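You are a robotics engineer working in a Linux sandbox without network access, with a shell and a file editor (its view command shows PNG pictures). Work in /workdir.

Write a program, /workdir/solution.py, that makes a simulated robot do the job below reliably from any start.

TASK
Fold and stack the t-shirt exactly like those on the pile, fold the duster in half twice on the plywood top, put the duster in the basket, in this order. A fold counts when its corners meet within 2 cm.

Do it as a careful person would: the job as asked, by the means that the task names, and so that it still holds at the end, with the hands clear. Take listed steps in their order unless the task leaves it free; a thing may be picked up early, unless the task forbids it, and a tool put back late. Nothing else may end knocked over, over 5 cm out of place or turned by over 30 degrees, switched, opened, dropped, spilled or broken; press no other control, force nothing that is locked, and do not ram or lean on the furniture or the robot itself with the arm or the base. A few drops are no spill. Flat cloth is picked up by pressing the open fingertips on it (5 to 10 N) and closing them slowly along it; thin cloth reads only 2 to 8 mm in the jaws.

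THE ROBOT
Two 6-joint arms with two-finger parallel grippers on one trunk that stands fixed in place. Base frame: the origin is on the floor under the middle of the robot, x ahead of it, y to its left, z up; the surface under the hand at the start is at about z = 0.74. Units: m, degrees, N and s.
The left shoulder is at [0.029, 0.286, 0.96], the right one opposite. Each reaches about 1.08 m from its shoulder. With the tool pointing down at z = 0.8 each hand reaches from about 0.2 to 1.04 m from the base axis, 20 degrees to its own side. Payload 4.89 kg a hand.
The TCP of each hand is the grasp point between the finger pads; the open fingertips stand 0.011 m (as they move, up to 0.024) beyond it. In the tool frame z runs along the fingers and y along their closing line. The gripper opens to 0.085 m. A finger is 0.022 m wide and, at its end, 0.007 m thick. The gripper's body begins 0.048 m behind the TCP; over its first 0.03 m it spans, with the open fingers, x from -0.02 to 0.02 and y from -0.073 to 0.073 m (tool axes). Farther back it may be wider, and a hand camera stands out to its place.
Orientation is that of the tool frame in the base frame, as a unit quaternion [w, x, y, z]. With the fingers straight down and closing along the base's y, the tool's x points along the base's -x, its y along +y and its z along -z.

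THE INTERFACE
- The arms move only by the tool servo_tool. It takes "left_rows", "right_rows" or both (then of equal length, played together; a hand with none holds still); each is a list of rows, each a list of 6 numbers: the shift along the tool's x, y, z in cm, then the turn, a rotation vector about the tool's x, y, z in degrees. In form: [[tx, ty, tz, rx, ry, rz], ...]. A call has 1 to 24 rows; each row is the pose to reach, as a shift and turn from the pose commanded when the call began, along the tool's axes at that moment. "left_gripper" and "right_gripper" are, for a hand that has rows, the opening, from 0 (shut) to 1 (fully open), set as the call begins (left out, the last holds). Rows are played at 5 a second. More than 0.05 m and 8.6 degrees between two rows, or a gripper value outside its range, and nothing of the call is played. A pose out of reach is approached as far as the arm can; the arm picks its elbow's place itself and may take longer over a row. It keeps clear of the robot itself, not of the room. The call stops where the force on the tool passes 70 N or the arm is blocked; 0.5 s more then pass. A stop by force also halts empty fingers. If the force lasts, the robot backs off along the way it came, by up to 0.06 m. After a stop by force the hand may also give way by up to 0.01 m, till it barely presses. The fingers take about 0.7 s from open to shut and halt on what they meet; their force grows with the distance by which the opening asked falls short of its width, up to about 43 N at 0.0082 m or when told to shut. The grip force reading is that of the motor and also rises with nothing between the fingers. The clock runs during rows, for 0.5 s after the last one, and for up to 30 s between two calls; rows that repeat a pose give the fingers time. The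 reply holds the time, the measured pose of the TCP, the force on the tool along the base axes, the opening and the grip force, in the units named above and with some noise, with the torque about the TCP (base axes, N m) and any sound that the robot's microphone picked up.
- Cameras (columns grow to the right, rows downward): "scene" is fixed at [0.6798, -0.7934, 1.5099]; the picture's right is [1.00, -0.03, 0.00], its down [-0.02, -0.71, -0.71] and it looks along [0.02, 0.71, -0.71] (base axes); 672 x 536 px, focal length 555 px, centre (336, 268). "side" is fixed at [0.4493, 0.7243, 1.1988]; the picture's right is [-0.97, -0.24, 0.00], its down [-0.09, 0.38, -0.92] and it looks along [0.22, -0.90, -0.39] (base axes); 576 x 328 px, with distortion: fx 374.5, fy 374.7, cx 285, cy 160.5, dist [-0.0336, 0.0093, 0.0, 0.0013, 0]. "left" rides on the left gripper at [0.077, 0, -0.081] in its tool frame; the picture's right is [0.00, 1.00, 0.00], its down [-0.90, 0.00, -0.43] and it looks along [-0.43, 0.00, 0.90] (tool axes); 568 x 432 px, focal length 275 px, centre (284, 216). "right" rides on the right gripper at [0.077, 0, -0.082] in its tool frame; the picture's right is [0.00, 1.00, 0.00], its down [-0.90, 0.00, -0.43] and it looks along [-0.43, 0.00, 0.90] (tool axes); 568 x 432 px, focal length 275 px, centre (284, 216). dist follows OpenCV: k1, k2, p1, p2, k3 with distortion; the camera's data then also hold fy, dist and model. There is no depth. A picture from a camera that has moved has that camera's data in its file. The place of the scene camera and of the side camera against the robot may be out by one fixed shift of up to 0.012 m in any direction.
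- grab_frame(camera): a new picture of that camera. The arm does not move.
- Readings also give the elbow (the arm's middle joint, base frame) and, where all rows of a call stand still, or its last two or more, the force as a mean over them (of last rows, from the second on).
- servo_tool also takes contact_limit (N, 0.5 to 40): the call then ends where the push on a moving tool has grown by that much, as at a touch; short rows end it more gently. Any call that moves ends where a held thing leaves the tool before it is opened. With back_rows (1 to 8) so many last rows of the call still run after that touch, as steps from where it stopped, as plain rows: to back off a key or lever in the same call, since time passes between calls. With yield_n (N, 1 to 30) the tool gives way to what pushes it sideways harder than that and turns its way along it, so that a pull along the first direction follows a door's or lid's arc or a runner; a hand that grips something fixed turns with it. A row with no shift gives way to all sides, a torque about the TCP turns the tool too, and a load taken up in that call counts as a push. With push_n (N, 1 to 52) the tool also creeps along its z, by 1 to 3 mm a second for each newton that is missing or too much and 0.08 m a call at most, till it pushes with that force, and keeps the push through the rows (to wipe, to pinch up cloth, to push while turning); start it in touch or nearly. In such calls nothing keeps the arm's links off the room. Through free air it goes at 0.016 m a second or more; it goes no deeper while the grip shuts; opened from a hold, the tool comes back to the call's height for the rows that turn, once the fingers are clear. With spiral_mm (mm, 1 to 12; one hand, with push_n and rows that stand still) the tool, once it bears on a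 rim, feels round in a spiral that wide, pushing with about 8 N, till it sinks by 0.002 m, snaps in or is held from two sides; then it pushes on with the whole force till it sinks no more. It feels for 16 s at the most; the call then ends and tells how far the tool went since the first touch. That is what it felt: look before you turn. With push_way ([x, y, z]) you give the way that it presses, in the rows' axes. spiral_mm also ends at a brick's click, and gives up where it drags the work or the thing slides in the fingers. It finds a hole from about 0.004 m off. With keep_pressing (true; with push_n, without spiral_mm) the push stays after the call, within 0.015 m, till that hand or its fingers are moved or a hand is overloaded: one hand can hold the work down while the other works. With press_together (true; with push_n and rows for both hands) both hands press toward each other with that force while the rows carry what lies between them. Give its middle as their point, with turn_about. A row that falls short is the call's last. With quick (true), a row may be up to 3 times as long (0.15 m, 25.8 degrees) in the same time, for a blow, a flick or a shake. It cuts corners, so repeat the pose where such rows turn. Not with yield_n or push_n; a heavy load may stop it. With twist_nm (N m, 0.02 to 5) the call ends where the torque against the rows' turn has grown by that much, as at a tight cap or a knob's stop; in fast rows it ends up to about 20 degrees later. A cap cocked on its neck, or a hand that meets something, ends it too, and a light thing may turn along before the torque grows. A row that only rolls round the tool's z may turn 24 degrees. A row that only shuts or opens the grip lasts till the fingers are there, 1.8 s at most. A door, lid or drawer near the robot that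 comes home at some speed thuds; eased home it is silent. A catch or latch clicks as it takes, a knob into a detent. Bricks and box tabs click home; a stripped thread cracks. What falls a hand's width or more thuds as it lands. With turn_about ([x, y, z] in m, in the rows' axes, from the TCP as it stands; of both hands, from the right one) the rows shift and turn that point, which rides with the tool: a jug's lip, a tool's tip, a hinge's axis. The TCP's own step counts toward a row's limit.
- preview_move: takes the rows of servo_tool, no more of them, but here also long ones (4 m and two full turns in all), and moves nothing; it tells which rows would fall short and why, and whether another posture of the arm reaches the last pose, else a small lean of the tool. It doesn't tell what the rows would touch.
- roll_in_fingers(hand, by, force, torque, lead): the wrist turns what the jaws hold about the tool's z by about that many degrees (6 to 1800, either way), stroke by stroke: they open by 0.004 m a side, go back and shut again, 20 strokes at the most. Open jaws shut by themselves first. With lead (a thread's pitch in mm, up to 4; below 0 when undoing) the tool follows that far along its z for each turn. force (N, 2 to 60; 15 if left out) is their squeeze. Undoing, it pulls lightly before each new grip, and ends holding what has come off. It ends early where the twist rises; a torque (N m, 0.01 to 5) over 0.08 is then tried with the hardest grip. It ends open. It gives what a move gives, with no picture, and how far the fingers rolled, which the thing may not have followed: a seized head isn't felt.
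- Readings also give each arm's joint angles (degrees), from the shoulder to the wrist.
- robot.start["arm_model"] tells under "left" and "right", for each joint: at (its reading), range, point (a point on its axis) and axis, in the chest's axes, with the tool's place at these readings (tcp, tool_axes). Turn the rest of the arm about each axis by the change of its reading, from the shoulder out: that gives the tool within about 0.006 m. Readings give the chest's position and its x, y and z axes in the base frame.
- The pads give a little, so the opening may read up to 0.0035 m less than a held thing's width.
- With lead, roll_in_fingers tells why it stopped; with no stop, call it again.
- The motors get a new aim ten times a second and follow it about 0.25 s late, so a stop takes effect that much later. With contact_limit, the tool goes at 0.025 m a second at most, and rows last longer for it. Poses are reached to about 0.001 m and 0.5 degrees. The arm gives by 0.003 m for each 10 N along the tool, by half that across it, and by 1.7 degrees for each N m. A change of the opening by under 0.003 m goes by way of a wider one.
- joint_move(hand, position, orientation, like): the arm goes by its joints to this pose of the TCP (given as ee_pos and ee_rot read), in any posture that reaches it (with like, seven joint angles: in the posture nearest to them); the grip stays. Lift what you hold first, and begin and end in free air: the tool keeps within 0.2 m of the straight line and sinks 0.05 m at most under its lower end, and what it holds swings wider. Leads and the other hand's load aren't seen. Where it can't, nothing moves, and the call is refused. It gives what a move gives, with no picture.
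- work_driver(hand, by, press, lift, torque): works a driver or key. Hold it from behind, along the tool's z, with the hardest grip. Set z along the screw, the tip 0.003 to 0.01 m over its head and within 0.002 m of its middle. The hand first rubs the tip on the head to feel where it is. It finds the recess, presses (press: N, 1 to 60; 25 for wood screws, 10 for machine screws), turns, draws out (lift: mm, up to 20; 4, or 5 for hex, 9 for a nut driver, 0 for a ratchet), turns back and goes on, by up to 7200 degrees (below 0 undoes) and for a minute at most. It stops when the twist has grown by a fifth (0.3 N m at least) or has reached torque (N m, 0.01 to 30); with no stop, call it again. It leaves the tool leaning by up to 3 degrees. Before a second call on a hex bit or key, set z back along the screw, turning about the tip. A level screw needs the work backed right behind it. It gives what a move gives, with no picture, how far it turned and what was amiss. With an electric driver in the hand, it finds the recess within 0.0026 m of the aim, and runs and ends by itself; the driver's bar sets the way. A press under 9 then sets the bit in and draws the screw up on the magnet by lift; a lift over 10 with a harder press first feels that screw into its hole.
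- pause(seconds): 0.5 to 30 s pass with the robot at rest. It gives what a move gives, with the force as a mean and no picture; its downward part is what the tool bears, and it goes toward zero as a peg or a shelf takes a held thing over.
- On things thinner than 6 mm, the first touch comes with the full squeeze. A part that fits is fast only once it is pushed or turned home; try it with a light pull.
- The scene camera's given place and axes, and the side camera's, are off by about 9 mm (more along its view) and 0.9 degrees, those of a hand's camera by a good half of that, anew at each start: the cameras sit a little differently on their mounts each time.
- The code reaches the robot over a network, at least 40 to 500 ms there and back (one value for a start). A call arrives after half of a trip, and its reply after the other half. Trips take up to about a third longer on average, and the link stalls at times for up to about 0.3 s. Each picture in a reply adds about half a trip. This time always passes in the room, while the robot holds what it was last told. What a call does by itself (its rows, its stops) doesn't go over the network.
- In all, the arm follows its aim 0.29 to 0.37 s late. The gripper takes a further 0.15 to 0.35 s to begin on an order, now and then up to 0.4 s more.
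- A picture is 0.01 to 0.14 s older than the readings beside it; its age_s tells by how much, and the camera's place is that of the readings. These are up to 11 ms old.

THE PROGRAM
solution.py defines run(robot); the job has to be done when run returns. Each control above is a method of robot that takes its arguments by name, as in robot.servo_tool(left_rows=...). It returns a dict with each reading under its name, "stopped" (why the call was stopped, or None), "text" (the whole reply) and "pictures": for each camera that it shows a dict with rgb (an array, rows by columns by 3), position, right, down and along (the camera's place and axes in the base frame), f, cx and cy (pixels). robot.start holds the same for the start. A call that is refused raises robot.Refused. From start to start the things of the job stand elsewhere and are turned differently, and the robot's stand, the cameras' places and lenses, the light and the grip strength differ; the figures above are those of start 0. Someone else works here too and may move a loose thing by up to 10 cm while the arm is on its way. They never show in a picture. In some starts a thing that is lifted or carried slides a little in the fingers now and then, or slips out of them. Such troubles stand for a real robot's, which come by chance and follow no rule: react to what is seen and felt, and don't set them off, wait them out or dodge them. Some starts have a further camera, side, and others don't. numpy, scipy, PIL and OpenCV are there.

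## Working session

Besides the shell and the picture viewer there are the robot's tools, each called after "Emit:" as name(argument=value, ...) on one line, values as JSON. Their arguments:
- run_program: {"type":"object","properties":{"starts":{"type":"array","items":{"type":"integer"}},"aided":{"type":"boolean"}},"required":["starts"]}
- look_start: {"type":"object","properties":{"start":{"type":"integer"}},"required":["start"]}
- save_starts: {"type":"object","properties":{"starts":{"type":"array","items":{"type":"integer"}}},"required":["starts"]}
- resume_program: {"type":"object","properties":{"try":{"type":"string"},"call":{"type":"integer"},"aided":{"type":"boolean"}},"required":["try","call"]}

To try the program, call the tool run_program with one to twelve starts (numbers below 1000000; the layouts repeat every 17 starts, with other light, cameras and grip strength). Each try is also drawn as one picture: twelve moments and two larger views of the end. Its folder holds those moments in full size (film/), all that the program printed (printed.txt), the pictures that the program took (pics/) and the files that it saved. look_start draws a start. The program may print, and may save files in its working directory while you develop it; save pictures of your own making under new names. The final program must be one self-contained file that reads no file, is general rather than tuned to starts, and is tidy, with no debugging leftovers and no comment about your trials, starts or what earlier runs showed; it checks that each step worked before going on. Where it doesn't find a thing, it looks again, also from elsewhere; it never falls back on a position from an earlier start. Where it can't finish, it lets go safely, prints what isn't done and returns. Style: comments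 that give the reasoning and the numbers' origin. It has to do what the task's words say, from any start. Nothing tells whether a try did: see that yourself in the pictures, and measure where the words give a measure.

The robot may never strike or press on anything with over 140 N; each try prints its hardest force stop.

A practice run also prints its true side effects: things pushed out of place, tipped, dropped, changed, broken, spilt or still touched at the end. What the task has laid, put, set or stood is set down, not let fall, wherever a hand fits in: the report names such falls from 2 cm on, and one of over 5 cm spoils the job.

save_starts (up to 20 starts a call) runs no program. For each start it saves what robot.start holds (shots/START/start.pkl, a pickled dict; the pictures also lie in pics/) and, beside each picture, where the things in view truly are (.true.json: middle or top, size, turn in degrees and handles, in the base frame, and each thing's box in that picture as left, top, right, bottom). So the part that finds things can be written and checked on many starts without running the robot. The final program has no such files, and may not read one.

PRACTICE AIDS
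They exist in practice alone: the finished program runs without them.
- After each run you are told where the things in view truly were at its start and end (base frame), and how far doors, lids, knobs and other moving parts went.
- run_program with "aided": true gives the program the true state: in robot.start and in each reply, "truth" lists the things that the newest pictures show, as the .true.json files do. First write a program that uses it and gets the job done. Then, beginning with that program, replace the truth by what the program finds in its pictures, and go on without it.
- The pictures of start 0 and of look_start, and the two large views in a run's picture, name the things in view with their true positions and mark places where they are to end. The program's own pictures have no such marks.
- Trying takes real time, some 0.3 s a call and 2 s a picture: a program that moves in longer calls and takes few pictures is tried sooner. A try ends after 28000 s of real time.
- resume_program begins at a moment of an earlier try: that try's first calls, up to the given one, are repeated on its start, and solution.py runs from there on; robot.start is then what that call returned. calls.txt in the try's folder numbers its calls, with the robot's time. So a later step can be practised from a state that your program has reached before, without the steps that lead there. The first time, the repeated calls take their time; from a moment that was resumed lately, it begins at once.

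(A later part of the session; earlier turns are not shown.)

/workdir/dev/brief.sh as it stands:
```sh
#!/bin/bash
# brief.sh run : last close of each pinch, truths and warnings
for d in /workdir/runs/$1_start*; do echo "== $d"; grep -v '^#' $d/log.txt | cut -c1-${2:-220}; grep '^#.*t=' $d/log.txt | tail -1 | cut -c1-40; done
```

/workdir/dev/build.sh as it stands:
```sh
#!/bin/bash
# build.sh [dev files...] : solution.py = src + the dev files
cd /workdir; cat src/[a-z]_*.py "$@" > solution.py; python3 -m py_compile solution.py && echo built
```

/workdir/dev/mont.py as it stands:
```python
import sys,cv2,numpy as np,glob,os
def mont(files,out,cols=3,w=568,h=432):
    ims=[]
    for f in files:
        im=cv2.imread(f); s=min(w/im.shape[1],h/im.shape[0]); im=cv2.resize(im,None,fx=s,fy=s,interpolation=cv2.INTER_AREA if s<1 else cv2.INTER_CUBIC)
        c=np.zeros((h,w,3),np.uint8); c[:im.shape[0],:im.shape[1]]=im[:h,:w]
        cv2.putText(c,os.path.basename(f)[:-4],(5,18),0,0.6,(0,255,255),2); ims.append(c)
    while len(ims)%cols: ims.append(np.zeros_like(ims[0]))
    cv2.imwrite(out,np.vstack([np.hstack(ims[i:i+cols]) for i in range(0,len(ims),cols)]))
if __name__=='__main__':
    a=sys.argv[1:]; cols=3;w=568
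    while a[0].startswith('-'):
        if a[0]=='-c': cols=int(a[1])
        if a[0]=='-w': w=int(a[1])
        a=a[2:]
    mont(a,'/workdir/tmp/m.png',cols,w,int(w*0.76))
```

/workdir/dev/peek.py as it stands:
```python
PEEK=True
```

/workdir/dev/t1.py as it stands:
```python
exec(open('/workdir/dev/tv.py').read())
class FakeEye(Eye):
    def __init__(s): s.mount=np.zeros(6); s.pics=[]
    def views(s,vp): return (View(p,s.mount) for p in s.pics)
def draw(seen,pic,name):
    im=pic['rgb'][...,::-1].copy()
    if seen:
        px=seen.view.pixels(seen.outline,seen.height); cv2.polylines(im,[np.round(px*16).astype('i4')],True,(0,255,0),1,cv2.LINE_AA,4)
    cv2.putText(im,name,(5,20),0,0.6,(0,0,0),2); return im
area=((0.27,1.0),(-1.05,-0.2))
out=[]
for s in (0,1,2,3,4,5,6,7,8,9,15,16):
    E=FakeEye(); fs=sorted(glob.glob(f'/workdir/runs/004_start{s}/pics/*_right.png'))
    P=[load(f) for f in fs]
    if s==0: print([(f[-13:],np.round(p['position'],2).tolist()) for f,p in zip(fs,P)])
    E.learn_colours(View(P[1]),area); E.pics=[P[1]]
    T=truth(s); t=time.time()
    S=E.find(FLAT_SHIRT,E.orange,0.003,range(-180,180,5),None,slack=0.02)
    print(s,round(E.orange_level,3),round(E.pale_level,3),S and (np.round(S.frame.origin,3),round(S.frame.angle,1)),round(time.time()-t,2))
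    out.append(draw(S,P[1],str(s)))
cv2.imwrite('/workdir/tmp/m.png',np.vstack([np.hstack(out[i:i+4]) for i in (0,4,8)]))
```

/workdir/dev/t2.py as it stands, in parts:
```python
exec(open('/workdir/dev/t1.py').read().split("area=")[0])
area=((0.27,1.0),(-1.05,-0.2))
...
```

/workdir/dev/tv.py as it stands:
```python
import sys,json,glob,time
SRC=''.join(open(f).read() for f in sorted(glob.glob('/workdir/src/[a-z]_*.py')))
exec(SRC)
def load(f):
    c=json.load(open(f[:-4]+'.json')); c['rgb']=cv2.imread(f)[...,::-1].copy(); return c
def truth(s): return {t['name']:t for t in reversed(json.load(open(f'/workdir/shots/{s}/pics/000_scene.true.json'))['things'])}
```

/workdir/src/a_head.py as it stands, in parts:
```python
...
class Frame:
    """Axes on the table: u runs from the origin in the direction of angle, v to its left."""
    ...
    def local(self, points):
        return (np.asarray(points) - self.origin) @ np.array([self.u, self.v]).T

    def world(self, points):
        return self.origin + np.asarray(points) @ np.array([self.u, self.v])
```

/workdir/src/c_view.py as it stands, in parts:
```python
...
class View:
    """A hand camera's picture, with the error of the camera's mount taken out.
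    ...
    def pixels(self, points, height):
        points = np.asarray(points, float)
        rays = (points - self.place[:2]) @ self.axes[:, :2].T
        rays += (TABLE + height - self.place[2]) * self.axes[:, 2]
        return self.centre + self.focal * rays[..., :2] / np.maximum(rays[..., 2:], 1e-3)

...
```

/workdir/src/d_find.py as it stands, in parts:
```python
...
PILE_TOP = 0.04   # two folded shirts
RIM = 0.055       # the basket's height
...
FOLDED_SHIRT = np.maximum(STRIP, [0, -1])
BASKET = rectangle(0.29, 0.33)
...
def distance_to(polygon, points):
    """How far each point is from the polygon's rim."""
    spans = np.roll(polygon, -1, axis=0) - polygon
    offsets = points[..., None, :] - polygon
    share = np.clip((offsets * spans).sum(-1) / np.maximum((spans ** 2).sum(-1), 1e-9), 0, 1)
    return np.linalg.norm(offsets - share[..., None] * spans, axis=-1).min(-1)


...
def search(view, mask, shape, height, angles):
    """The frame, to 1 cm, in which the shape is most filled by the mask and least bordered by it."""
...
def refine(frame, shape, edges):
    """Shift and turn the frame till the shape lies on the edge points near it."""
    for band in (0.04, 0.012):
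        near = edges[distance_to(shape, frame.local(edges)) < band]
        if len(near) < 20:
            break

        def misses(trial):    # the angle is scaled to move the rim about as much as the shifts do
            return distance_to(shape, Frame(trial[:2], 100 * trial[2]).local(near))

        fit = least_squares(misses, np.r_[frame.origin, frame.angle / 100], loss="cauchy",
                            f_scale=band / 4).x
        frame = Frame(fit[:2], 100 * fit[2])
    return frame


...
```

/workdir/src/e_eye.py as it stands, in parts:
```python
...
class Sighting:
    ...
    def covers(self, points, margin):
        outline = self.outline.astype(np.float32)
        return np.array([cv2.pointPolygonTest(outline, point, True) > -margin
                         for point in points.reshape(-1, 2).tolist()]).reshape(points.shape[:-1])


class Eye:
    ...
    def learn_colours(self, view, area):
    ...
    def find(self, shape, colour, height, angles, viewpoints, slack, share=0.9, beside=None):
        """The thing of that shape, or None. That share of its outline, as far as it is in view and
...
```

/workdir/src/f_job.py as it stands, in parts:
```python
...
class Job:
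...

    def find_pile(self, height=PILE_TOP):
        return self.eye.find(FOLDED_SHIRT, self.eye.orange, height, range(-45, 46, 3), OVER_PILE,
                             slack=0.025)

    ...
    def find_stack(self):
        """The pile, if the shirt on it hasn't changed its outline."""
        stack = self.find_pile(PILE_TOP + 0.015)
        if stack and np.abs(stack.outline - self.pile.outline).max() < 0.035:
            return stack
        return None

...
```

Emit:
run_program(starts=[27,28,29,30,31,100,102,106])

```text
start 27: the program ran to its end; ended at 95 s after 33 calls; force stops 0; side effects: none; picture: runs/014_start27/film.png
truly, at the start (base frame, m): orange t-shirt middle [0.596, -0.445, 0.742]; duster middle [0.827, 0.072, 0.745]; plywood top top [0.63, -0.675, 0.74], turned -90.0 degrees; wash basket top [0.828, 0.07, 0.744], turned -84.0 degrees; folded orange t-shirt middle [0.434, 0.091, 0.769], turned -89.0 degrees; folded orange t-shirt middle [0.451, 0.096, 0.749], turned -91.0 degrees
truly, at the end (base frame, m): orange t-shirt middle [0.596, -0.445, 0.742]; duster middle [0.827, 0.072, 0.745]; plywood top top [0.63, -0.675, 0.74], turned -90.0 degrees; wash basket top [0.828, 0.07, 0.744], turned -84.0 degrees; folded orange t-shirt middle [0.434, 0.091, 0.769], turned -89.0 degrees; folded orange t-shirt middle [0.451, 0.096, 0.749], turned -91.0 degrees
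truly, parts that move: light switch rocker turns from -7 (shut) to 7 (open) degrees: 7 at the start, 7 to 7 on the way, 7 at the end

start 28: the program ran to its end; ended at 89 s after 33 calls; force stops 0; side effects: none; picture: runs/014_start28/film.png
truly, at the start (base frame, m): orange t-shirt middle [0.593, -0.475, 0.742]; duster middle [0.807, 0.066, 0.745]; plywood top top [0.63, -0.675, 0.74], turned -90.0 degrees; wash basket top [0.808, 0.065, 0.744], turned -91.0 degrees; folded orange t-shirt middle [0.434, 0.091, 0.769], turned -89.0 degrees; folded orange t-shirt middle [0.451, 0.096, 0.749], turned -91.0 degrees; basket middle [0.808, 0.065, 0.767], turned -91.0 degrees
truly, at the end (base frame, m): orange t-shirt middle [0.593, -0.475, 0.742]; duster middle [0.807, 0.066, 0.745]; plywood top top [0.63, -0.675, 0.74], turned -90.0 degrees; wash basket top [0.808, 0.065, 0.744], turned -91.0 degrees; folded orange t-shirt middle [0.434, 0.091, 0.769], turned -89.0 degrees; folded orange t-shirt middle [0.451, 0.096, 0.749], turned -91.0 degrees
truly, parts that move: light switch rocker turns from -7 (shut) to 7 (open) degrees: 7 at the start, 7 to 7 on the way, 7 at the end

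start 29: the program ran to its end; ended at 84 s after 33 calls; force stops 0; side effects: none; picture: runs/014_start29/film.png
truly, at the start (base frame, m): orange t-shirt middle [0.593, -0.445, 0.742]; duster middle [0.843, 0.067, 0.745]; plywood top top [0.63, -0.675, 0.74], turned -90.0 degrees; wash basket top [0.844, 0.065, 0.744], turned -97.0 degrees; folded orange t-shirt middle [0.433, 0.091, 0.769], turned -89.0 degrees; folded orange t-shirt middle [0.451, 0.096, 0.749], turned -91.0 degrees
truly, at the end (base frame, m): orange t-shirt middle [0.593, -0.445, 0.742]; duster middle [0.843, 0.067, 0.745]; plywood top top [0.63, -0.675, 0.74], turned -90.0 degrees; wash basket top [0.844, 0.065, 0.744], turned -97.0 degrees; folded orange t-shirt middle [0.433, 0.091, 0.769], turned -89.0 degrees; folded orange t-shirt middle [0.451, 0.096, 0.749], turned -91.0 degrees
truly, parts that move: light switch rocker turns from -7 (shut) to 7 (open) degrees: 7 at the start, 7 to 7 on the way, 7 at the end

start 30: the program ran to its end; ended at 90 s after 33 calls; force stops 0; side effects: none; picture: runs/014_start30/film.png
truly, at the start (base frame, m): orange t-shirt middle [0.593, -0.445, 0.742]; duster middle [0.804, 0.083, 0.745]; plywood top top [0.63, -0.675, 0.74], turned -90.0 degrees; wash basket top [0.805, 0.082, 0.744], turned -89.0 degrees; folded orange t-shirt middle [0.433, 0.091, 0.769], turned -89.0 degrees; folded orange t-shirt middle [0.451, 0.096, 0.749], turned -91.0 degrees; basket middle [0.805, 0.082, 0.767], turned -89.0 degrees
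truly, at the end (base frame, m): orange t-shirt middle [0.593, -0.445, 0.742]; duster middle [0.804, 0.083, 0.745]; plywood top top [0.63, -0.675, 0.74], turned -90.0 degrees; wash basket top [0.805, 0.082, 0.744], turned -89.0 degrees; folded orange t-shirt middle [0.433, 0.091, 0.769], turned -89.0 degrees; folded orange t-shirt middle [0.451, 0.096, 0.749], turned -91.0 degrees

start 31: the program ran to its end; ended at 96 s after 33 calls; force stops 0; side effects: none; picture: runs/014_start31/film.png
truly, at the start (base frame, m): orange t-shirt middle [0.596, -0.475, 0.742]; duster middle [0.817, 0.082, 0.745]; plywood top top [0.63, -0.675, 0.74], turned -90.0 degrees; wash basket top [0.818, 0.081, 0.744], turned -91.0 degrees; folded orange t-shirt middle [0.434, 0.091, 0.769], turned -89.0 degrees; folded orange t-shirt middle [0.451, 0.096, 0.749], turned -91.0 degrees; basket middle [0.818, 0.081, 0.767], turned -91.0 degrees
truly, at the end (base frame, m): orange t-shirt middle [0.596, -0.475, 0.742]; duster middle [0.817, 0.082, 0.745]; plywood top top [0.63, -0.675, 0.74], turned -90.0 degrees; wash basket top [0.818, 0.081, 0.744], turned -91.0 degrees; folded orange t-shirt middle [0.434, 0.091, 0.769], turned -89.0 degrees; folded orange t-shirt middle [0.451, 0.096, 0.749], turned -91.0 degrees
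truly, parts that move: light switch rocker turns from -7 (shut) to 7 (open) degrees: 7 at the start, 7 to 7 on the way, 7 at the end

start 100: the program ran to its end; ended at 92 s after 33 calls; force stops 0; side effects: none; picture: runs/014_start100/film.png
truly, at the start (base frame, m): orange t-shirt middle [0.597, -0.475, 0.742]; duster middle [0.784, 0.098, 0.745]; plywood top top [0.63, -0.675, 0.74], turned -90.0 degrees; wash basket top [0.785, 0.097, 0.744], turned -90.0 degrees; folded orange t-shirt middle [0.434, 0.091, 0.769], turned -89.0 degrees; folded orange t-shirt middle [0.451, 0.096, 0.749], turned -91.0 degrees
truly, at the end (base frame, m): orange t-shirt middle [0.597, -0.475, 0.742]; duster middle [0.784, 0.098, 0.745]; plywood top top [0.63, -0.675, 0.74], turned -90.0 degrees; wash basket top [0.785, 0.097, 0.744], turned -90.0 degrees; folded orange t-shirt middle [0.434, 0.091, 0.769], turned -89.0 degrees; folded orange t-shirt middle [0.451, 0.096, 0.749], turned -91.0 degrees
truly, parts that move: light switch rocker turns from -7 (shut) to 7 (open) degrees: 7 at the start, 7 to 7 on the way, 7 at the end

start 102: the program ran to its end; ended at 89 s after 33 calls; force stops 0; side effects: none; picture: runs/014_start102/film.png
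truly, at the start (base frame, m): orange t-shirt middle [0.593, -0.445, 0.742]; duster middle [0.831, 0.082, 0.745]; plywood top top [0.63, -0.675, 0.74], turned -90.0 degrees; wash basket top [0.832, 0.081, 0.744], turned -79.0 degrees; folded orange t-shirt middle [0.434, 0.091, 0.769], turned -89.0 degrees; folded orange t-shirt middle [0.451, 0.096, 0.749], turned -91.0 degrees; basket middle [0.832, 0.081, 0.767], turned -79.0 degrees
truly, at the end (base frame, m): orange t-shirt middle [0.593, -0.445, 0.742]; duster middle [0.831, 0.082, 0.745]; plywood top top [0.63, -0.675, 0.74], turned -90.0 degrees; wash basket top [0.832, 0.081, 0.744], turned -79.0 degrees; folded orange t-shirt middle [0.434, 0.091, 0.769], turned -89.0 degrees; folded orange t-shirt middle [0.451, 0.096, 0.749], turned -91.0 degrees
truly, parts that move: light switch rocker turns from -7 (shut) to 7 (open) degrees: 7 at the start, 7 to 7 on the way, 7 at the end

start 106: the program ran to its end; ended at 86 s after 33 calls; force stops 0; side effects: none; picture: runs/014_start106/film.png
truly, at the start (base frame, m): orange t-shirt middle [0.592, -0.475, 0.742]; duster middle [0.818, 0.065, 0.745]; plywood top top [0.63, -0.675, 0.74], turned -90.0 degrees; wash basket top [0.819, 0.064, 0.744], turned -87.0 degrees; folded orange t-shirt middle [0.433, 0.091, 0.769], turned -89.0 degrees; folded orange t-shirt middle [0.451, 0.096, 0.749], turned -91.0 degrees; basket middle [0.819, 0.064, 0.767], turned -87.0 degrees
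truly, at the end (base frame, m): orange t-shirt middle [0.592, -0.475, 0.742]; duster middle [0.818, 0.065, 0.745]; plywood top top [0.63, -0.675, 0.74], turned -90.0 degrees; wash basket top [0.819, 0.064, 0.744], turned -87.0 degrees; folded orange t-shirt middle [0.433, 0.091, 0.769], turned -89.0 degrees; folded orange t-shirt middle [0.451, 0.096, 0.749], turned -91.0 degrees
truly, parts that move: light switch rocker turns from -7 (shut) to 7 (open) degrees: 7 at the start, 7 to 7 on the way, 7 at the end
```

```bash
cd /workdir; dev/brief.sh 014 130
```

```text
== /workdir/runs/014_start100
   calibrate: ([-6.0, 4.5, -6.9, 2.0, 0.7, -22.7], 0.14)
   find: [0.255, 0.098] -0.6 size [0.365, 0.286] worst [0.005, 0.013, 0.017]
   find: [0.593, -0.441] -82.2 size [0.7, 0.762] worst [0.001, 0.003, 0.008]
   has_moved: False
   find_duster: [0.789, 0.097] -2.2 size [0.25, 0.283] worst [0.003, 0.008, 0.01]
   has_moved: False
   find: [0.79, 0.094] -1.1 size [0.29, 0.33] worst [0.001, 0.009, 0.039]
   find: [0.255, 0.097] -0.4 size [0.365, 0.286] worst [0.005, 0.013, 0.017]
   find: [0.593, -0.441] -82.2 size [0.7, 0.762] worst [0.001, 0.003, 0.008]
#32 [119s t=91.5] <genexpr>/picture_from
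== /workdir/runs/014_start102
   calibrate: ([-2.3, 4.1, 12.2, 2.4, -7.7, -3.2], 0.159)
   find: [0.247, 0.096] 0.3 size [0.365, 0.286] worst [0.006, 0.013, 0.02]
   find: [0.598, -0.477] 98.3 size [0.7, 0.762] worst [0.001, 0.002, 0.006]
   has_moved: False
   find_duster: [0.836, 0.081] 10.3 size [0.248, 0.284] worst [0.003, 0.007, 0.01]
   has_moved: False
   find: [0.833, 0.08] 9.6 size [0.29, 0.33] worst [0.004, 0.018, 0.04]
   find: [0.247, 0.096] 0.3 size [0.365, 0.286] worst [0.006, 0.013, 0.019]
   find: [0.598, -0.477] 98.3 size [0.7, 0.762] worst [0.001, 0.002, 0.006]
#32 [112s t=88.7] <genexpr>/picture_from
== /workdir/runs/014_start106
   calibrate: ([0.3, -3.3, 0.5, -9.4, 9.2, -4.0], 0.153)
   find: [0.247, 0.081] 1.9 size [0.365, 0.286] worst [0.008, 0.017, 0.04]
   find: [0.599, -0.441] -100.5 size [0.7, 0.762] worst [0.001, 0.002, 0.006]
   has_moved: False
   find_duster: [0.823, 0.064] 2.3 size [0.248, 0.284] worst [0.003, 0.008, 0.01]
   has_moved: False
   find: [0.823, 0.067] 3.6 size [0.29, 0.33] worst [0.007, 0.027, 0.04]
   find: [0.248, 0.081] 1.9 size [0.365, 0.286] worst [0.007, 0.017, 0.039]
   find: [0.599, -0.441] -100.5 size [0.7, 0.762] worst [0.001, 0.002, 0.006]
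#32 [101s t=86.1] <genexpr>/picture_from
== /workdir/runs/014_start27
   calibrate: ([1.4, -4.7, -11.6, 11.4, 3.6, -0.2], 0.148)
   find: [0.248, 0.095] 0.2 size [0.365, 0.286] worst [0.006, 0.014, 0.02]
   find: [0.595, -0.479] 86.0 size [0.7, 0.762] worst [0.001, 0.002, 0.006]
   has_moved: False
   find_duster: [0.831, 0.07] 5.3 size [0.249, 0.282] worst [0.003, 0.008, 0.009]
   has_moved: False
   find: [0.83, 0.072] 6.2 size [0.29, 0.33] worst [0.005, 0.028, 0.04]
   find: [0.248, 0.095] 0.1 size [0.365, 0.286] worst [0.007, 0.013, 0.02]
   find: [0.595, -0.479] 86.0 size [0.7, 0.762] worst [0.001, 0.002, 0.006]
#32 [110s t=94.4] <genexpr>/picture_from
== /workdir/runs/014_start28
   calibrate: ([3.4, -2.0, -7.8, 8.7, -14.1, -1.4], 0.158)
   find: [0.248, 0.083] 1.4 size [0.365, 0.286] worst [0.007, 0.025, 0.04]
   find: [0.597, -0.442] -96.3 size [0.7, 0.762] worst [0.001, 0.002, 0.006]
   has_moved: False
   find_duster: [0.812, 0.063] -3.1 size [0.249, 0.284] worst [0.003, 0.008, 0.009]
   has_moved: False
   find: [0.812, 0.067] -1.5 size [0.29, 0.33] worst [0.007, 0.02, 0.039]
   find: [0.248, 0.082] 1.4 size [0.365, 0.286] worst [0.008, 0.024, 0.039]
   find: [0.597, -0.441] -96.3 size [0.7, 0.762] worst [0.001, 0.002, 0.006]
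#32 [108s t=88.3] <genexpr>/picture_from
== /workdir/runs/014_start29
   calibrate: ([-1.5, -4.4, 7.2, -15.5, -2.2, 4.6], 0.157)
   find: [0.245, 0.094] 0.6 size [0.365, 0.286] worst [0.007, 0.014, 0.02]
   find: [0.598, -0.478] 97.4 size [0.7, 0.762] worst [0.001, 0.002, 0.005]
   has_moved: False
   find_duster: [0.846, 0.065] -7.2 size [0.249, 0.282] worst [0.003, 0.008, 0.01]
   has_moved: False
   find: [0.846, 0.068] -6.3 size [0.29, 0.33] worst [0.007, 0.026, 0.04]
   find: [0.254, 0.093] 1.2 size [0.365, 0.286] worst [0.007, 0.015, 0.02]
   find: [0.597, -0.478] 97.4 size [0.7, 0.762] worst [0.001, 0.002, 0.006]
#32 [101s t=83.5] <genexpr>/picture_from
== /workdir/runs/014_start30
   calibrate: ([1.0, -4.5, 4.4, -2.7, -7.2, -1.2], 0.151)
   find: [0.246, 0.096] 0.2 size [0.365, 0.286] worst [0.007, 0.015, 0.021]
   find: [0.597, -0.478] 97.7 size [0.7, 0.762] worst [0.001, 0.002, 0.005]
   has_moved: False
   find_duster: [0.807, 0.082] 0.1 size [0.249, 0.283] worst [0.002, 0.007, 0.008]
   has_moved: False
   find: [0.808, 0.078] 1.4 size [0.29, 0.33] worst [0.001, 0.009, 0.04]
   find: [0.246, 0.096] 0.2 size [0.365, 0.286] worst [0.007, 0.015, 0.021]
   find: [0.598, -0.479] 97.7 size [0.7, 0.762] worst [0.001, 0.002, 0.006]
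#32 [104s t=89.1] <genexpr>/picture_from
== /workdir/runs/014_start31
   calibrate: ([0.1, -1.9, 4.6, 8.4, 3.6, 2.1], 0.148)
   find: [0.246, 0.094] 0.8 size [0.365, 0.286] worst [0.006, 0.014, 0.02]
   find: [0.594, -0.44] -86.9 size [0.7, 0.762] worst [0.001, 0.002, 0.005]
   has_moved: False
   find_duster: [0.819, 0.08] -1.9 size [0.248, 0.285] worst [0.003, 0.007, 0.009]
   has_moved: False
   find: [0.818, 0.08] 0.0 size [0.29, 0.33] worst [0.003, 0.007, 0.036]
   find: [0.246, 0.094] 0.8 size [0.365, 0.286] worst [0.007, 0.014, 0.021]
   find: [0.594, -0.44] -86.9 size [0.7, 0.762] worst [0.001, 0.002, 0.005]
#32 [117s t=94.9] <genexpr>/picture_from
```

```bash
cd /workdir && cat > dev/t3.py <<'EOF'
exec(open('/workdir/dev/t1.py').read().split("area=")[0])
import re
out=[]
for s in (106,100,29):
    d=f'/workdir/runs/014_start{s}'; L=open(d+'/log.txt').read(); mt=eval(re.search(r'calibrate: (.*)',L).group(1))
    E=FakeEye(); E.mount=np.array(mt[0])/1000; fs=sorted(glob.glob(d+'/pics/*_right.png'))[1:]
    E.learn_colours(View(load(fs[0])),((0.27,1.0),(-1.05,-0.2)))
    P=load(fs[6]); E.pics=[P]; S=E.find(FOLDED_SHIRT,E.orange,0.04,range(-45,46,3),None,slack=0.025); im=draw(S,P,str(s))
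    cv2.polylines(im,[np.round(S.view.pixels(Frame((0.248,0.091),1).world(FOLDED_SHIRT),0.04)*16).astype('i4')],True,(255,0,0),1,cv2.LINE_AA,4); out.append(im)
    out+= [cv2.imread(fs[i]) for i in (8,10,11)]
cv2.imwrite('/workdir/tmp/m.png',cv2.resize(np.vstack([np.hstack(out[i:i+4]) for i in range(0,len(out),4)]),None,fx=0.85,fy=0.85,interpolation=cv2.INTER_AREA))
EOF
python3 dev/t3.py
```

```text
(no output)
```

View /workdir/tmp/m.png

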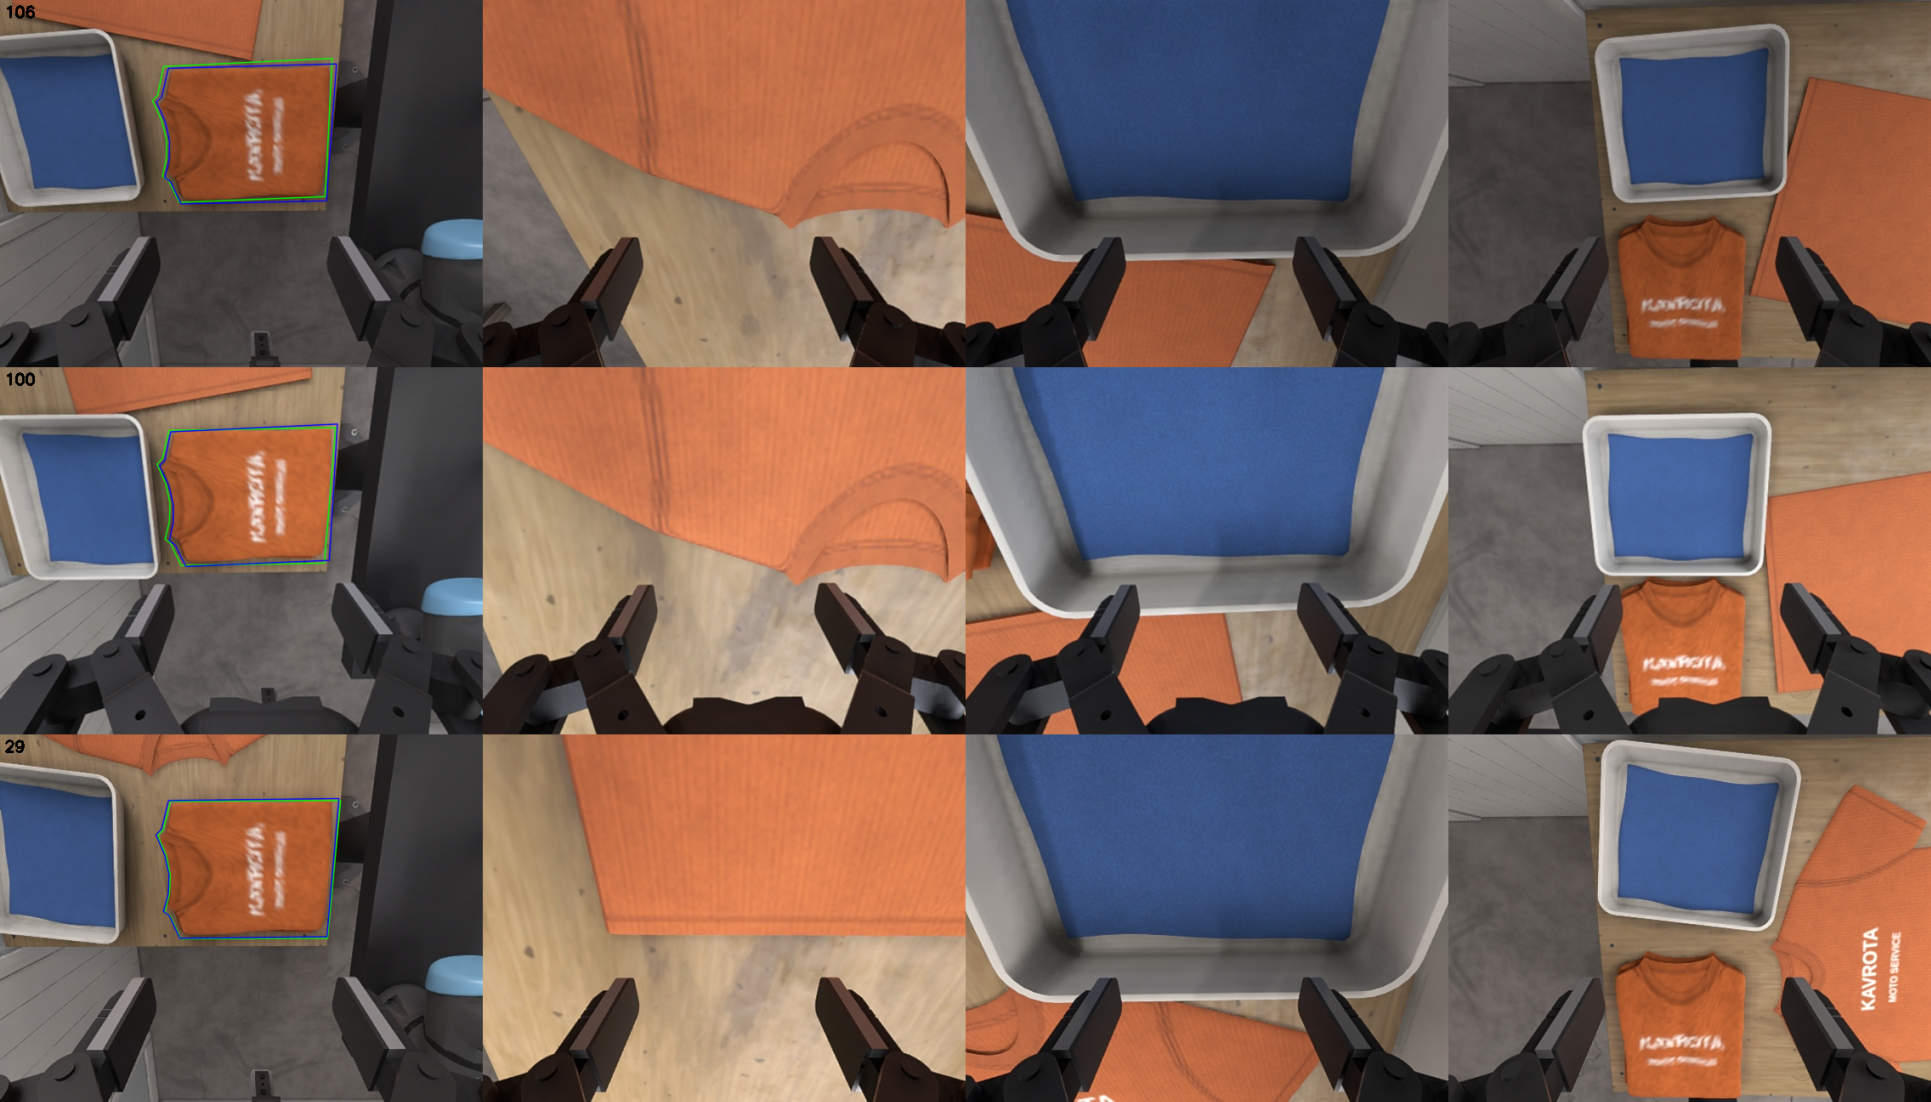

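```bash
cd /workdir && cat > dev/t4.py <<'EOF'
exec(open('/workdir/dev/t1.py').read().split("area=")[0])
import re
def mk(bands,div):
    def refine(frame, shape, edges):
        for band in bands:
            near = edges[distance_to(shape, frame.local(edges)) < band]
            fit = least_squares(lambda t:distance_to(shape, Frame(t[:2], 100 * t[2]).local(near)), np.r_[frame.origin, frame.angle / 100], loss="cauchy", f_scale=band / div).x
            frame = Frame(fit[:2], 100 * fit[2])
        return frame
    return refine
for bands,div,h in (((0.04,0.012),4,0.04),((0.04,0.02),2,0.04),((0.04,0.02),2,0.02),((0.04,0.02),4,0.02)):
  refine=mk(bands,div); R=[];B=[]
  for s in (106,100,29,28,27,30,31,102):
    d=f'/workdir/runs/014_start{s}'; L=open(d+'/log.txt').read(); mt=eval(re.search(r'calibrate: (.*)',L).group(1))
    E=FakeEye(); E.mount=np.array(mt[0])/1000; fs=sorted(glob.glob(d+'/pics/*_right.png'))[1:]
    E.learn_colours(View(load(fs[0])),((0.27,1.0),(-1.05,-0.2)))
    E.pics=[load(fs[6])]; S=E.find(FOLDED_SHIRT,E.orange,h,range(-45,46,3),None,slack=0.025)
    l=S.frame.local(S.edges[S.covers(S.edges,0.012)]); m=l[(l[:,0]>0.15)&(l[:,0]<0.3)]; e=l[np.abs(l[:,1])<0.1]
    R.append([*S.frame.origin,S.frame.angle/1000,np.median(m[m[:,1]>0,1]),np.median(m[m[:,1]<0,1]),np.median(e[e[:,0]<0.1,0]),e[:,0].max()])
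    E.pics=[load(fs[11])]; S=E.find(BASKET,E.pale,RIM,range(-45,46,3),None,slack=0.015,share=0.45); T=truth(s%17)['wash basket']
    B.append([*(S.frame.origin-T['top'][:2]),(S.frame.angle-T['yaw']-90)/1000])
  print(bands,div,h); print(np.round(1000*np.hstack([R,B])).astype(int).T)
EOF
python3 dev/t4.py; python3 -c "
import json
for t in json.load(open('/workdir/shots/0/pics/000_scene.true.json'))['things']:
    if 'folded' in t['name']: print(t)"
```

```text
(0.04, 0.012) 4 0.04
[[ 255  255  245  248  248  246  246  247]
 [  81   97   94   83   95   96   94   96]
 [   2   -1    1    1    0    0    1    0]
 [ 142  135  134  141  135  133  133  134]
 [-137 -142 -142 -136 -142 -142 -142 -142]
 [   1    2    9    7    9    9    9    9]
 [ 354  358  363  361  362  363  363  362]
 [   3    5    2    4    2    3    0    1]
 [   3   -3    3    2    1   -4   -1   -1]
 [   1   -1    1   -1    0    0    1   -1]]
(0.04, 0.02) 2 0.04
[[ 250  252  249  250  251  250  250  251]
 [  87   92   88   89   90   90   88   90]
 [   1    0    1    1    1    1    1    1]
 [ 141  138  138  139  138  137  137  137]
 [-138 -139 -139 -139 -139 -139 -139 -139]
 [   5    4    6    5    5    6    5    5]
 [ 358  360  358  360  358  359  359  358]
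 [   1    2    1    1    1    1   -1    0]
 [   3   -3    3    4    1   -3    0    0]
 [   1   -2    1   -1    1    0    1   -1]]
(0.04, 0.02) 2 0.02
[[ 250  251  248  250  250  249  249  250]
 [  88   92   87   89   89   89   87   89]
 [   1    0    2    1    1    1    2    1]
 [ 145  144  144  144  144  143  144  144]
 [-143 -144 -144 -144 -143 -143 -143 -144]
 [  -1   -2   -1   -2   -1   -1   -1   -1]
 [ 366  367  365  367  365  366  366  365]
 [   1    2    1    1    1    1   -1    0]
 [   3   -3    3    4    1   -3    0    0]
 [   1   -2    1   -1    1    0    1   -1]]
(0.04, 0.02) 4 0.02
[[ 250  251  248  250  250  249  249  250]
 [  89   92   88   90   89   89   87   89]
 [   1    0    2    1    1    1    2    1]
 [ 145  144  144  144  144  143  143  144]
 [-144 -144 -144 -144 -143 -143 -144 -144]
 [  -1   -2   -1   -2   -1   -1   -1   -1]
 [ 366  368  365  367  365  366  366  365]
 [   2    3    1    2    1    2    0    0]
 [   3   -3    3    3    0   -4    0   -1]
 [   1   -1    1   -1    0    0    1   -1]]
{'name': 'folded orange t-shirt', 'centre': [0.434, 0.091, 0.769], 'size': [0.286, 0.372, 0.02], 'yaw': -89.0, 'tilt': 0, 'foot_top_z': [0.76, 0.779], 'box': [91, 177, 282, 272]}
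{'name': 'folded orange t-shirt', 'centre': [0.451, 0.096, 0.749], 'size': [0.286, 0.372, 0.02], 'yaw': -91.0, 'tilt': 0, 'foot_top_z': [0.736, 0.762], 'box': [97, 185, 286, 275]}
```

```bash
cd /workdir && python3 - <<'EOF'
p='src/d_find.py'; s=open(p).read()
s=s.replace("for band in (0.04, 0.012):","for band in (0.04, 0.02):"); open(p,'w').write(s)
p='src/f_job.py'; s=open(p).read()
s=s.replace('''    def find_pile(self, height=PILE_TOP):
''','''    def find_pile(self, height=PILE_TOP / 2):    # its sides are round, and widest half way up
''').replace("stack = self.find_pile(PILE_TOP + 0.015)","stack = self.find_pile(PILE_TOP)")
open(p,'w').write(s)
EOF
dev/build.sh dev/proxy.py dev/peek.py dev/watch.py; python3 dev/m7.py 1 | tail -12; grep -E 'peek' tmp/mock_start1/log.txt | cut -c1-150
```

```text
built
#61 [7s t=120.0] stack/pick_up/go | l [0.561, -0.309, 0.856] | r [0.388, -0.303, 0.856]
      !! arms: 0.025 w1-w3 [46, 66, 0, 28, 93, 89, -136.0] [-3, -8, 0, 146, 142, 90, -1.0]
#67 [8s t=128.9] stack/pick_up/go | l [0.564, -0.199, 1.176] | r [0.388, -0.193, 1.176]
      !! arms: -0.000 w1-w3 [43, 43, 0, 27, 78, 97, -139.0] [16, -18, 0, 101, 87, 91, 18.0]
#68 [8s t=132.4] new/stack/go | l [0.636, 0.18, 1.176] | r [0.636, -0.001, 1.176]
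      !! arms: 0.005 w1-w3 [9, 15, 0, 68, 84, 86, -81.0] [24, 29, 0, 49, 79, 86, -66.0]
Done: fold and stack the t-shirt
Done: fold the duster twice
Done: put the duster in the basket
time 244 calls 93
#74 [9s t=147.1] fold/peek/go | r [0.561, -0.128, 0.913] F[0, 0, 0] o0.085
#76 [9s t=148.6] fold/peek/go | r [0.561, -0.128, 1.033] F[0, 0, 0] o0.085
#105 [11s t=210.6] fold/peek/go | r [0.586, -0.403, 0.92] F[0, 0, 0] o0.085
#107 [11s t=212.1] fold/peek/go | r [0.585, -0.403, 1.04] F[0, 0, 0] o0.085
```

Emit:
run_program(starts=[44,45,46,48])

```text
start 44: the program ran to its end; ended at 175 s after 72 calls; force stops 0; side effects: none; picture: runs/015_start44/film.png
truly, at the start (base frame, m): orange t-shirt middle [0.596, -0.445, 0.742]; duster middle [0.827, 0.072, 0.745]; plywood top top [0.63, -0.675, 0.74], turned -90.0 degrees; wash basket top [0.828, 0.07, 0.744], turned -84.0 degrees; basket middle [0.828, 0.07, 0.767], turned -84.0 degrees; folded orange t-shirt middle [0.434, 0.091, 0.769], turned -89.0 degrees; folded orange t-shirt middle [0.451, 0.096, 0.749], turned -91.0 degrees
truly, at the end (base frame, m): orange t-shirt middle [0.414, 0.095, 0.791]; duster middle [0.827, 0.072, 0.745]; plywood top top [0.63, -0.675, 0.74], turned -90.0 degrees; wash basket top [0.828, 0.07, 0.744], turned -84.0 degrees; folded orange t-shirt middle [0.433, 0.091, 0.769], turned -89.0 degrees; folded orange t-shirt middle [0.451, 0.096, 0.749], turned -91.0 degrees
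truly, parts that move: light switch rocker turns from -7 (shut) to 7 (open) degrees: 7 at the start, 7 to 7 on the way, 7 at the end
stack the shirt: it doesn't lie as it should
crashed, see log

start 45: the program ran to its end; ended at 220 s after 86 calls; force stops 0; side effects: none; picture: runs/015_start45/film.png
truly, at the start (base frame, m): orange t-shirt middle [0.593, -0.475, 0.742]; duster middle [0.807, 0.066, 0.745]; plywood top top [0.63, -0.675, 0.74], turned -90.0 degrees; wash basket top [0.808, 0.065, 0.744], turned -91.0 degrees; folded orange t-shirt middle [0.434, 0.091, 0.769], turned -89.0 degrees; folded orange t-shirt middle [0.451, 0.096, 0.749], turned -91.0 degrees; basket middle [0.808, 0.065, 0.767], turned -91.0 degrees
truly, at the end (base frame, m): orange t-shirt middle [0.413, 0.09, 0.791]; duster middle [0.807, 0.066, 0.745]; plywood top top [0.63, -0.675, 0.74], turned -90.0 degrees; wash basket top [0.808, 0.065, 0.744], turned -91.0 degrees; folded orange t-shirt middle [0.433, 0.091, 0.769], turned -89.0 degrees; folded orange t-shirt middle [0.451, 0.096, 0.749], turned -91.0 degrees
truly, parts that move: light switch rocker turns from -7 (shut) to 7 (open) degrees: 7 at the start, 7 to 7 on the way, 7 at the end
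stack the shirt: it doesn't lie as it should
crashed, see log

start 46: the program ran to its end; ended at 209 s after 84 calls; force stops 0; side effects: none; picture: runs/015_start46/film.png
truly, at the start (base frame, m): orange t-shirt middle [0.593, -0.445, 0.742]; duster middle [0.843, 0.066, 0.745]; plywood top top [0.63, -0.675, 0.74], turned -90.0 degrees; wash basket top [0.844, 0.065, 0.744], turned -97.0 degrees; basket middle [0.844, 0.065, 0.767], turned -97.0 degrees; folded orange t-shirt middle [0.434, 0.091, 0.769], turned -89.0 degrees; folded orange t-shirt middle [0.451, 0.096, 0.749], turned -91.0 degrees
truly, at the end (base frame, m): orange t-shirt middle [0.423, 0.084, 0.79]; duster middle [0.843, 0.066, 0.745]; plywood top top [0.63, -0.675, 0.74], turned -90.0 degrees; wash basket top [0.844, 0.065, 0.744], turned -97.0 degrees; folded orange t-shirt middle [0.433, 0.091, 0.769], turned -89.0 degrees; folded orange t-shirt middle [0.451, 0.096, 0.749], turned -91.0 degrees
truly, parts that move: light switch rocker turns from -7 (shut) to 7 (open) degrees: 7 at the start, 7 to 7 on the way, 7 at the end
stack the shirt: it doesn't lie as it should
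Stopped: couldn't stack the shirt. Not done: fold and stack the t-shirt; fold the duster twice; put the duster in the basket

start 48: the program ran to its end; ended at 205 s after 86 calls; force stops 0; side effects: none; picture: runs/015_start48/film.png
truly, at the start (base frame, m): orange t-shirt middle [0.596, -0.475, 0.742]; duster middle [0.817, 0.082, 0.745]; plywood top top [0.63, -0.675, 0.74], turned -90.0 degrees; wash basket top [0.818, 0.081, 0.744], turned -91.0 degrees
truly, at the end (base frame, m): orange t-shirt middle [0.413, 0.089, 0.792]; duster middle [0.817, 0.082, 0.745]; plywood top top [0.63, -0.675, 0.74], turned -90.0 degrees; wash basket top [0.818, 0.081, 0.744], turned -91.0 degrees; folded orange t-shirt middle [0.433, 0.091, 0.769], turned -89.0 degrees; folded orange t-shirt middle [0.451, 0.096, 0.749], turned -91.0 degrees
stack the shirt: it doesn't lie as it should
Stopped: couldn't stack the shirt. Not done: fold and stack the t-shirt; fold the duster twice; put the duster in the basket
```

```bash
cd /workdir; dev/brief.sh 015 130
```

```text
== /workdir/runs/015_start44
   calibrate: ([3.9, 0.3, 5.3, 3.3, 8.3, 2.4], 0.156)
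   find: [0.249, 0.089] 1.2 size [0.365, 0.286] worst [0.002, 0.004, 0.01]
   find: [0.593, -0.478] 86.0 size [0.7, 0.762] worst [0.001, 0.002, 0.006]
   has_moved: False
   pinch: {'left': 0.0032, 'right': 0.0039}
   find: [0.461, -0.444] 80.1 size [0.7, 0.524] worst [0.002, 0.004, 0.007]
   has_moved: False
   pinch: {'left': 0.0057, 'right': 0.0039}
   find: [0.466, -0.45] 79.5 size [0.7, 0.286] worst [0.001, 0.004, 0.006]
   find: [0.249, 0.089] 1.1 size [0.365, 0.286] worst [0.002, 0.005, 0.039]
   find: [0.466, -0.45] 79.5 size [0.7, 0.286] worst [0.001, 0.004, 0.006]
   has_moved: False
   pinch: {'left': 0.007, 'right': 0.0072}
   find: None
   PRINT stack the shirt: it doesn't lie as it should
      !! VER_TABLE, slack=0.02,
           ~~~~~~~~~~~~~^^^^^^^^^^^^^^^^^^^^^^^^^^^^^^^^^^^^^^^^^^^^^^^^^^^^^^^^^^^^^^^
                         beside=self.pile)
                         ^^^^^^^^^^^^^^^^^
  File "solution.py", line 947, in new
    r=old(self,*a,**k); say(f'   {name}:',fmt(self,r)); return r
  File "solution.py", line 566, in find
    edges = edges[~beside.covers(edges, 0.02)]
                  ^^^^^^^^^^^^^^^^^^^^^^^^^^^
TypeError: ufunc 'invert' not supported for the input types, and the inputs could not be safely coerced to any supported types acc

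   PRINT crashed, see log
#71 [1706s t=174.9] <genexpr>/picture_fr
== /workdir/runs/015_start45
   calibrate: ([2.9, -2.0, -0.5, 1.9, -0.2, -5.6], 0.162)
   find: [0.25, 0.091] 0.8 size [0.365, 0.286] worst [0.002, 0.027, 0.04]
   find: [0.597, -0.44] -96.3 size [0.7, 0.762] worst [0.001, 0.002, 0.006]
   has_moved: False
   pinch: {'left': 0.0041, 'right': 0.0039}
   find: [0.463, -0.447] -91.3 size [0.7, 0.524] worst [0.002, 0.006, 0.008]
   has_moved: False
   pinch: {'left': 0.0034, 'right': 0.0035}
   find: [0.468, -0.45] -91.7 size [0.7, 0.286] worst [0.002, 0.006, 0.01]
   find: [0.25, 0.09] 0.8 size [0.365, 0.286] worst [0.002, 0.004, 0.009]
   find: [0.468, -0.45] -91.8 size [0.7, 0.286] worst [0.002, 0.006, 0.01]
   has_moved: False
   pinch: {'left': 0.0037, 'right': 0.0081}
   find: [0.47, -0.294] -92.8 size [0.7, 0.286] worst [0.002, 0.004, 0.008]
   has_moved: False
   pinch: {'left': 0.0071, 'right': 0.0072}
   find: None
   PRINT stack the shirt: it doesn't lie as it should
      !! VER_TABLE, slack=0.02,
           ~~~~~~~~~~~~~^^^^^^^^^^^^^^^^^^^^^^^^^^^^^^^^^^^^^^^^^^^^^^^^^^^^^^^^^^^^^^^
                         beside=self.pile)
                         ^^^^^^^^^^^^^^^^^
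  File "solution.py", line 947, in new
    r=old(self,*a,**k); say(f'   {name}:',fmt(self,r)); return r
  File "solution.py", line 566, in find
    edges = edges[~beside.covers(edges, 0.02)]
                  ^^^^^^^^^^^^^^^^^^^^^^^^^^^
TypeError: ufunc 'invert' not supported for the input types, and the inputs could not be safely coerced to any supported types acc

   PRINT crashed, see log
#85 [2069s t=220.1] <genexpr>/picture_fr
== /workdir/runs/015_start46
   calibrate: ([1.3, -4.6, 0.7, -9.7, 4.3, 0.9], 0.165)
   find: [0.25, 0.089] 0.6 size [0.365, 0.286] worst [0.002, 0.004, 0.009]
   find: [0.598, -0.48] 96.4 size [0.7, 0.762] worst [0.001, 0.002, 0.004]
   has_moved: False
   pinch: {'left': 0.0037, 'right': 0.0036}
   find: [0.463, -0.449] 86.3 size [0.7, 0.524] worst [0.002, 0.005, 0.008]
   has_moved: False
   pinch: {'left': 0.0043, 'right': 0.0038}
   find: [0.468, -0.451] 86.3 size [0.7, 0.286] worst [0.001, 0.006, 0.009]
   find: [0.25, 0.089] 0.6 size [0.365, 0.286] worst [0.002, 0.005, 0.04]
   find: [0.468, -0.451] 86.3 size [0.7, 0.286] worst [0.001, 0.006, 0.009]
   has_moved: False
   pinch: {'left': 0.0024, 'right': 0.0039}
   find: [0.471, -0.383] 85.9 size [0.7, 0.286] worst [0.002, 0.004, 0.019]
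   has_moved: False
   pinch: {'left': 0.0074, 'right': 0.006}
   find: None
   PRINT stack the shirt: it doesn't lie as it should
   find: None
   PRINT Stopped: couldn't stack the shirt. Not done: fold and stack the t-shirt; fold the duster twice; put the duster in the bas
#84 [2048s t=208.9] put_back/let_go/go |
== /workdir/runs/015_start48
   calibrate: ([-1.8, 1.1, 0.8, -7.1, 7.4, -3.9], 0.135)
   find: [0.249, 0.092] 0.3 size [0.365, 0.286] worst [0.002, 0.004, 0.009]
   find: [0.594, -0.44] -88.2 size [0.7, 0.762] worst [0.001, 0.002, 0.006]
   has_moved: False
   pinch: {'left': 0.0038, 'right': 0.0038}
   find: [0.468, -0.432] -92.6 size [0.7, 0.524] worst [0.002, 0.004, 0.005]
   has_moved: False
   pinch: {'left': 0.0041, 'right': 0.0034}
   find: [0.475, -0.434] -93.4 size [0.7, 0.286] worst [0.001, 0.004, 0.008]
   find: [0.25, 0.092] 0.3 size [0.365, 0.286] worst [0.002, 0.004, 0.009]
   find: [0.475, -0.435] -93.4 size [0.7, 0.286] worst [0.001, 0.004, 0.008]
   has_moved: False
   pinch: {'left': 0.007, 'right': 0.0064}
   find: [0.483, -0.286] -94.5 size [0.7, 0.286] worst [0.002, 0.009, 0.016]
   has_moved: False
   pinch: {'left': 0.0068, 'right': 0.0068}
   find: None
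   PRINT stack the shirt: it doesn't lie as it should
   find: None
   PRINT Stopped: couldn't stack the shirt. Not done: fold and stack the t-shirt; fold the duster twice; put the duster in the bas
#86 [2363s t=205.4] put_back/let_go/go |
```

```bash
cd /workdir && F=""; for s in 44 45 46 48; do F="$F $(ls runs/015_start$s/pics/*_right.png | tail -6 | head -3)"; done; python3 dev/mont.py -c 3 -w 568 $F; echo $F | tr ' ' '\n' | sed 's/.*start//' | tr '\n' ' '
```

```text
44/pics/077_right.png 44/pics/080_right.png 44/pics/083_right.png 45/pics/095_right.png 45/pics/098_right.png 45/pics/101_right.png 46/pics/091_right.png 46/pics/093_right.png 46/pics/097_right.png 48/pics/092_right.png 48/pics/094_right.png 48/pics/098_right.png 
```

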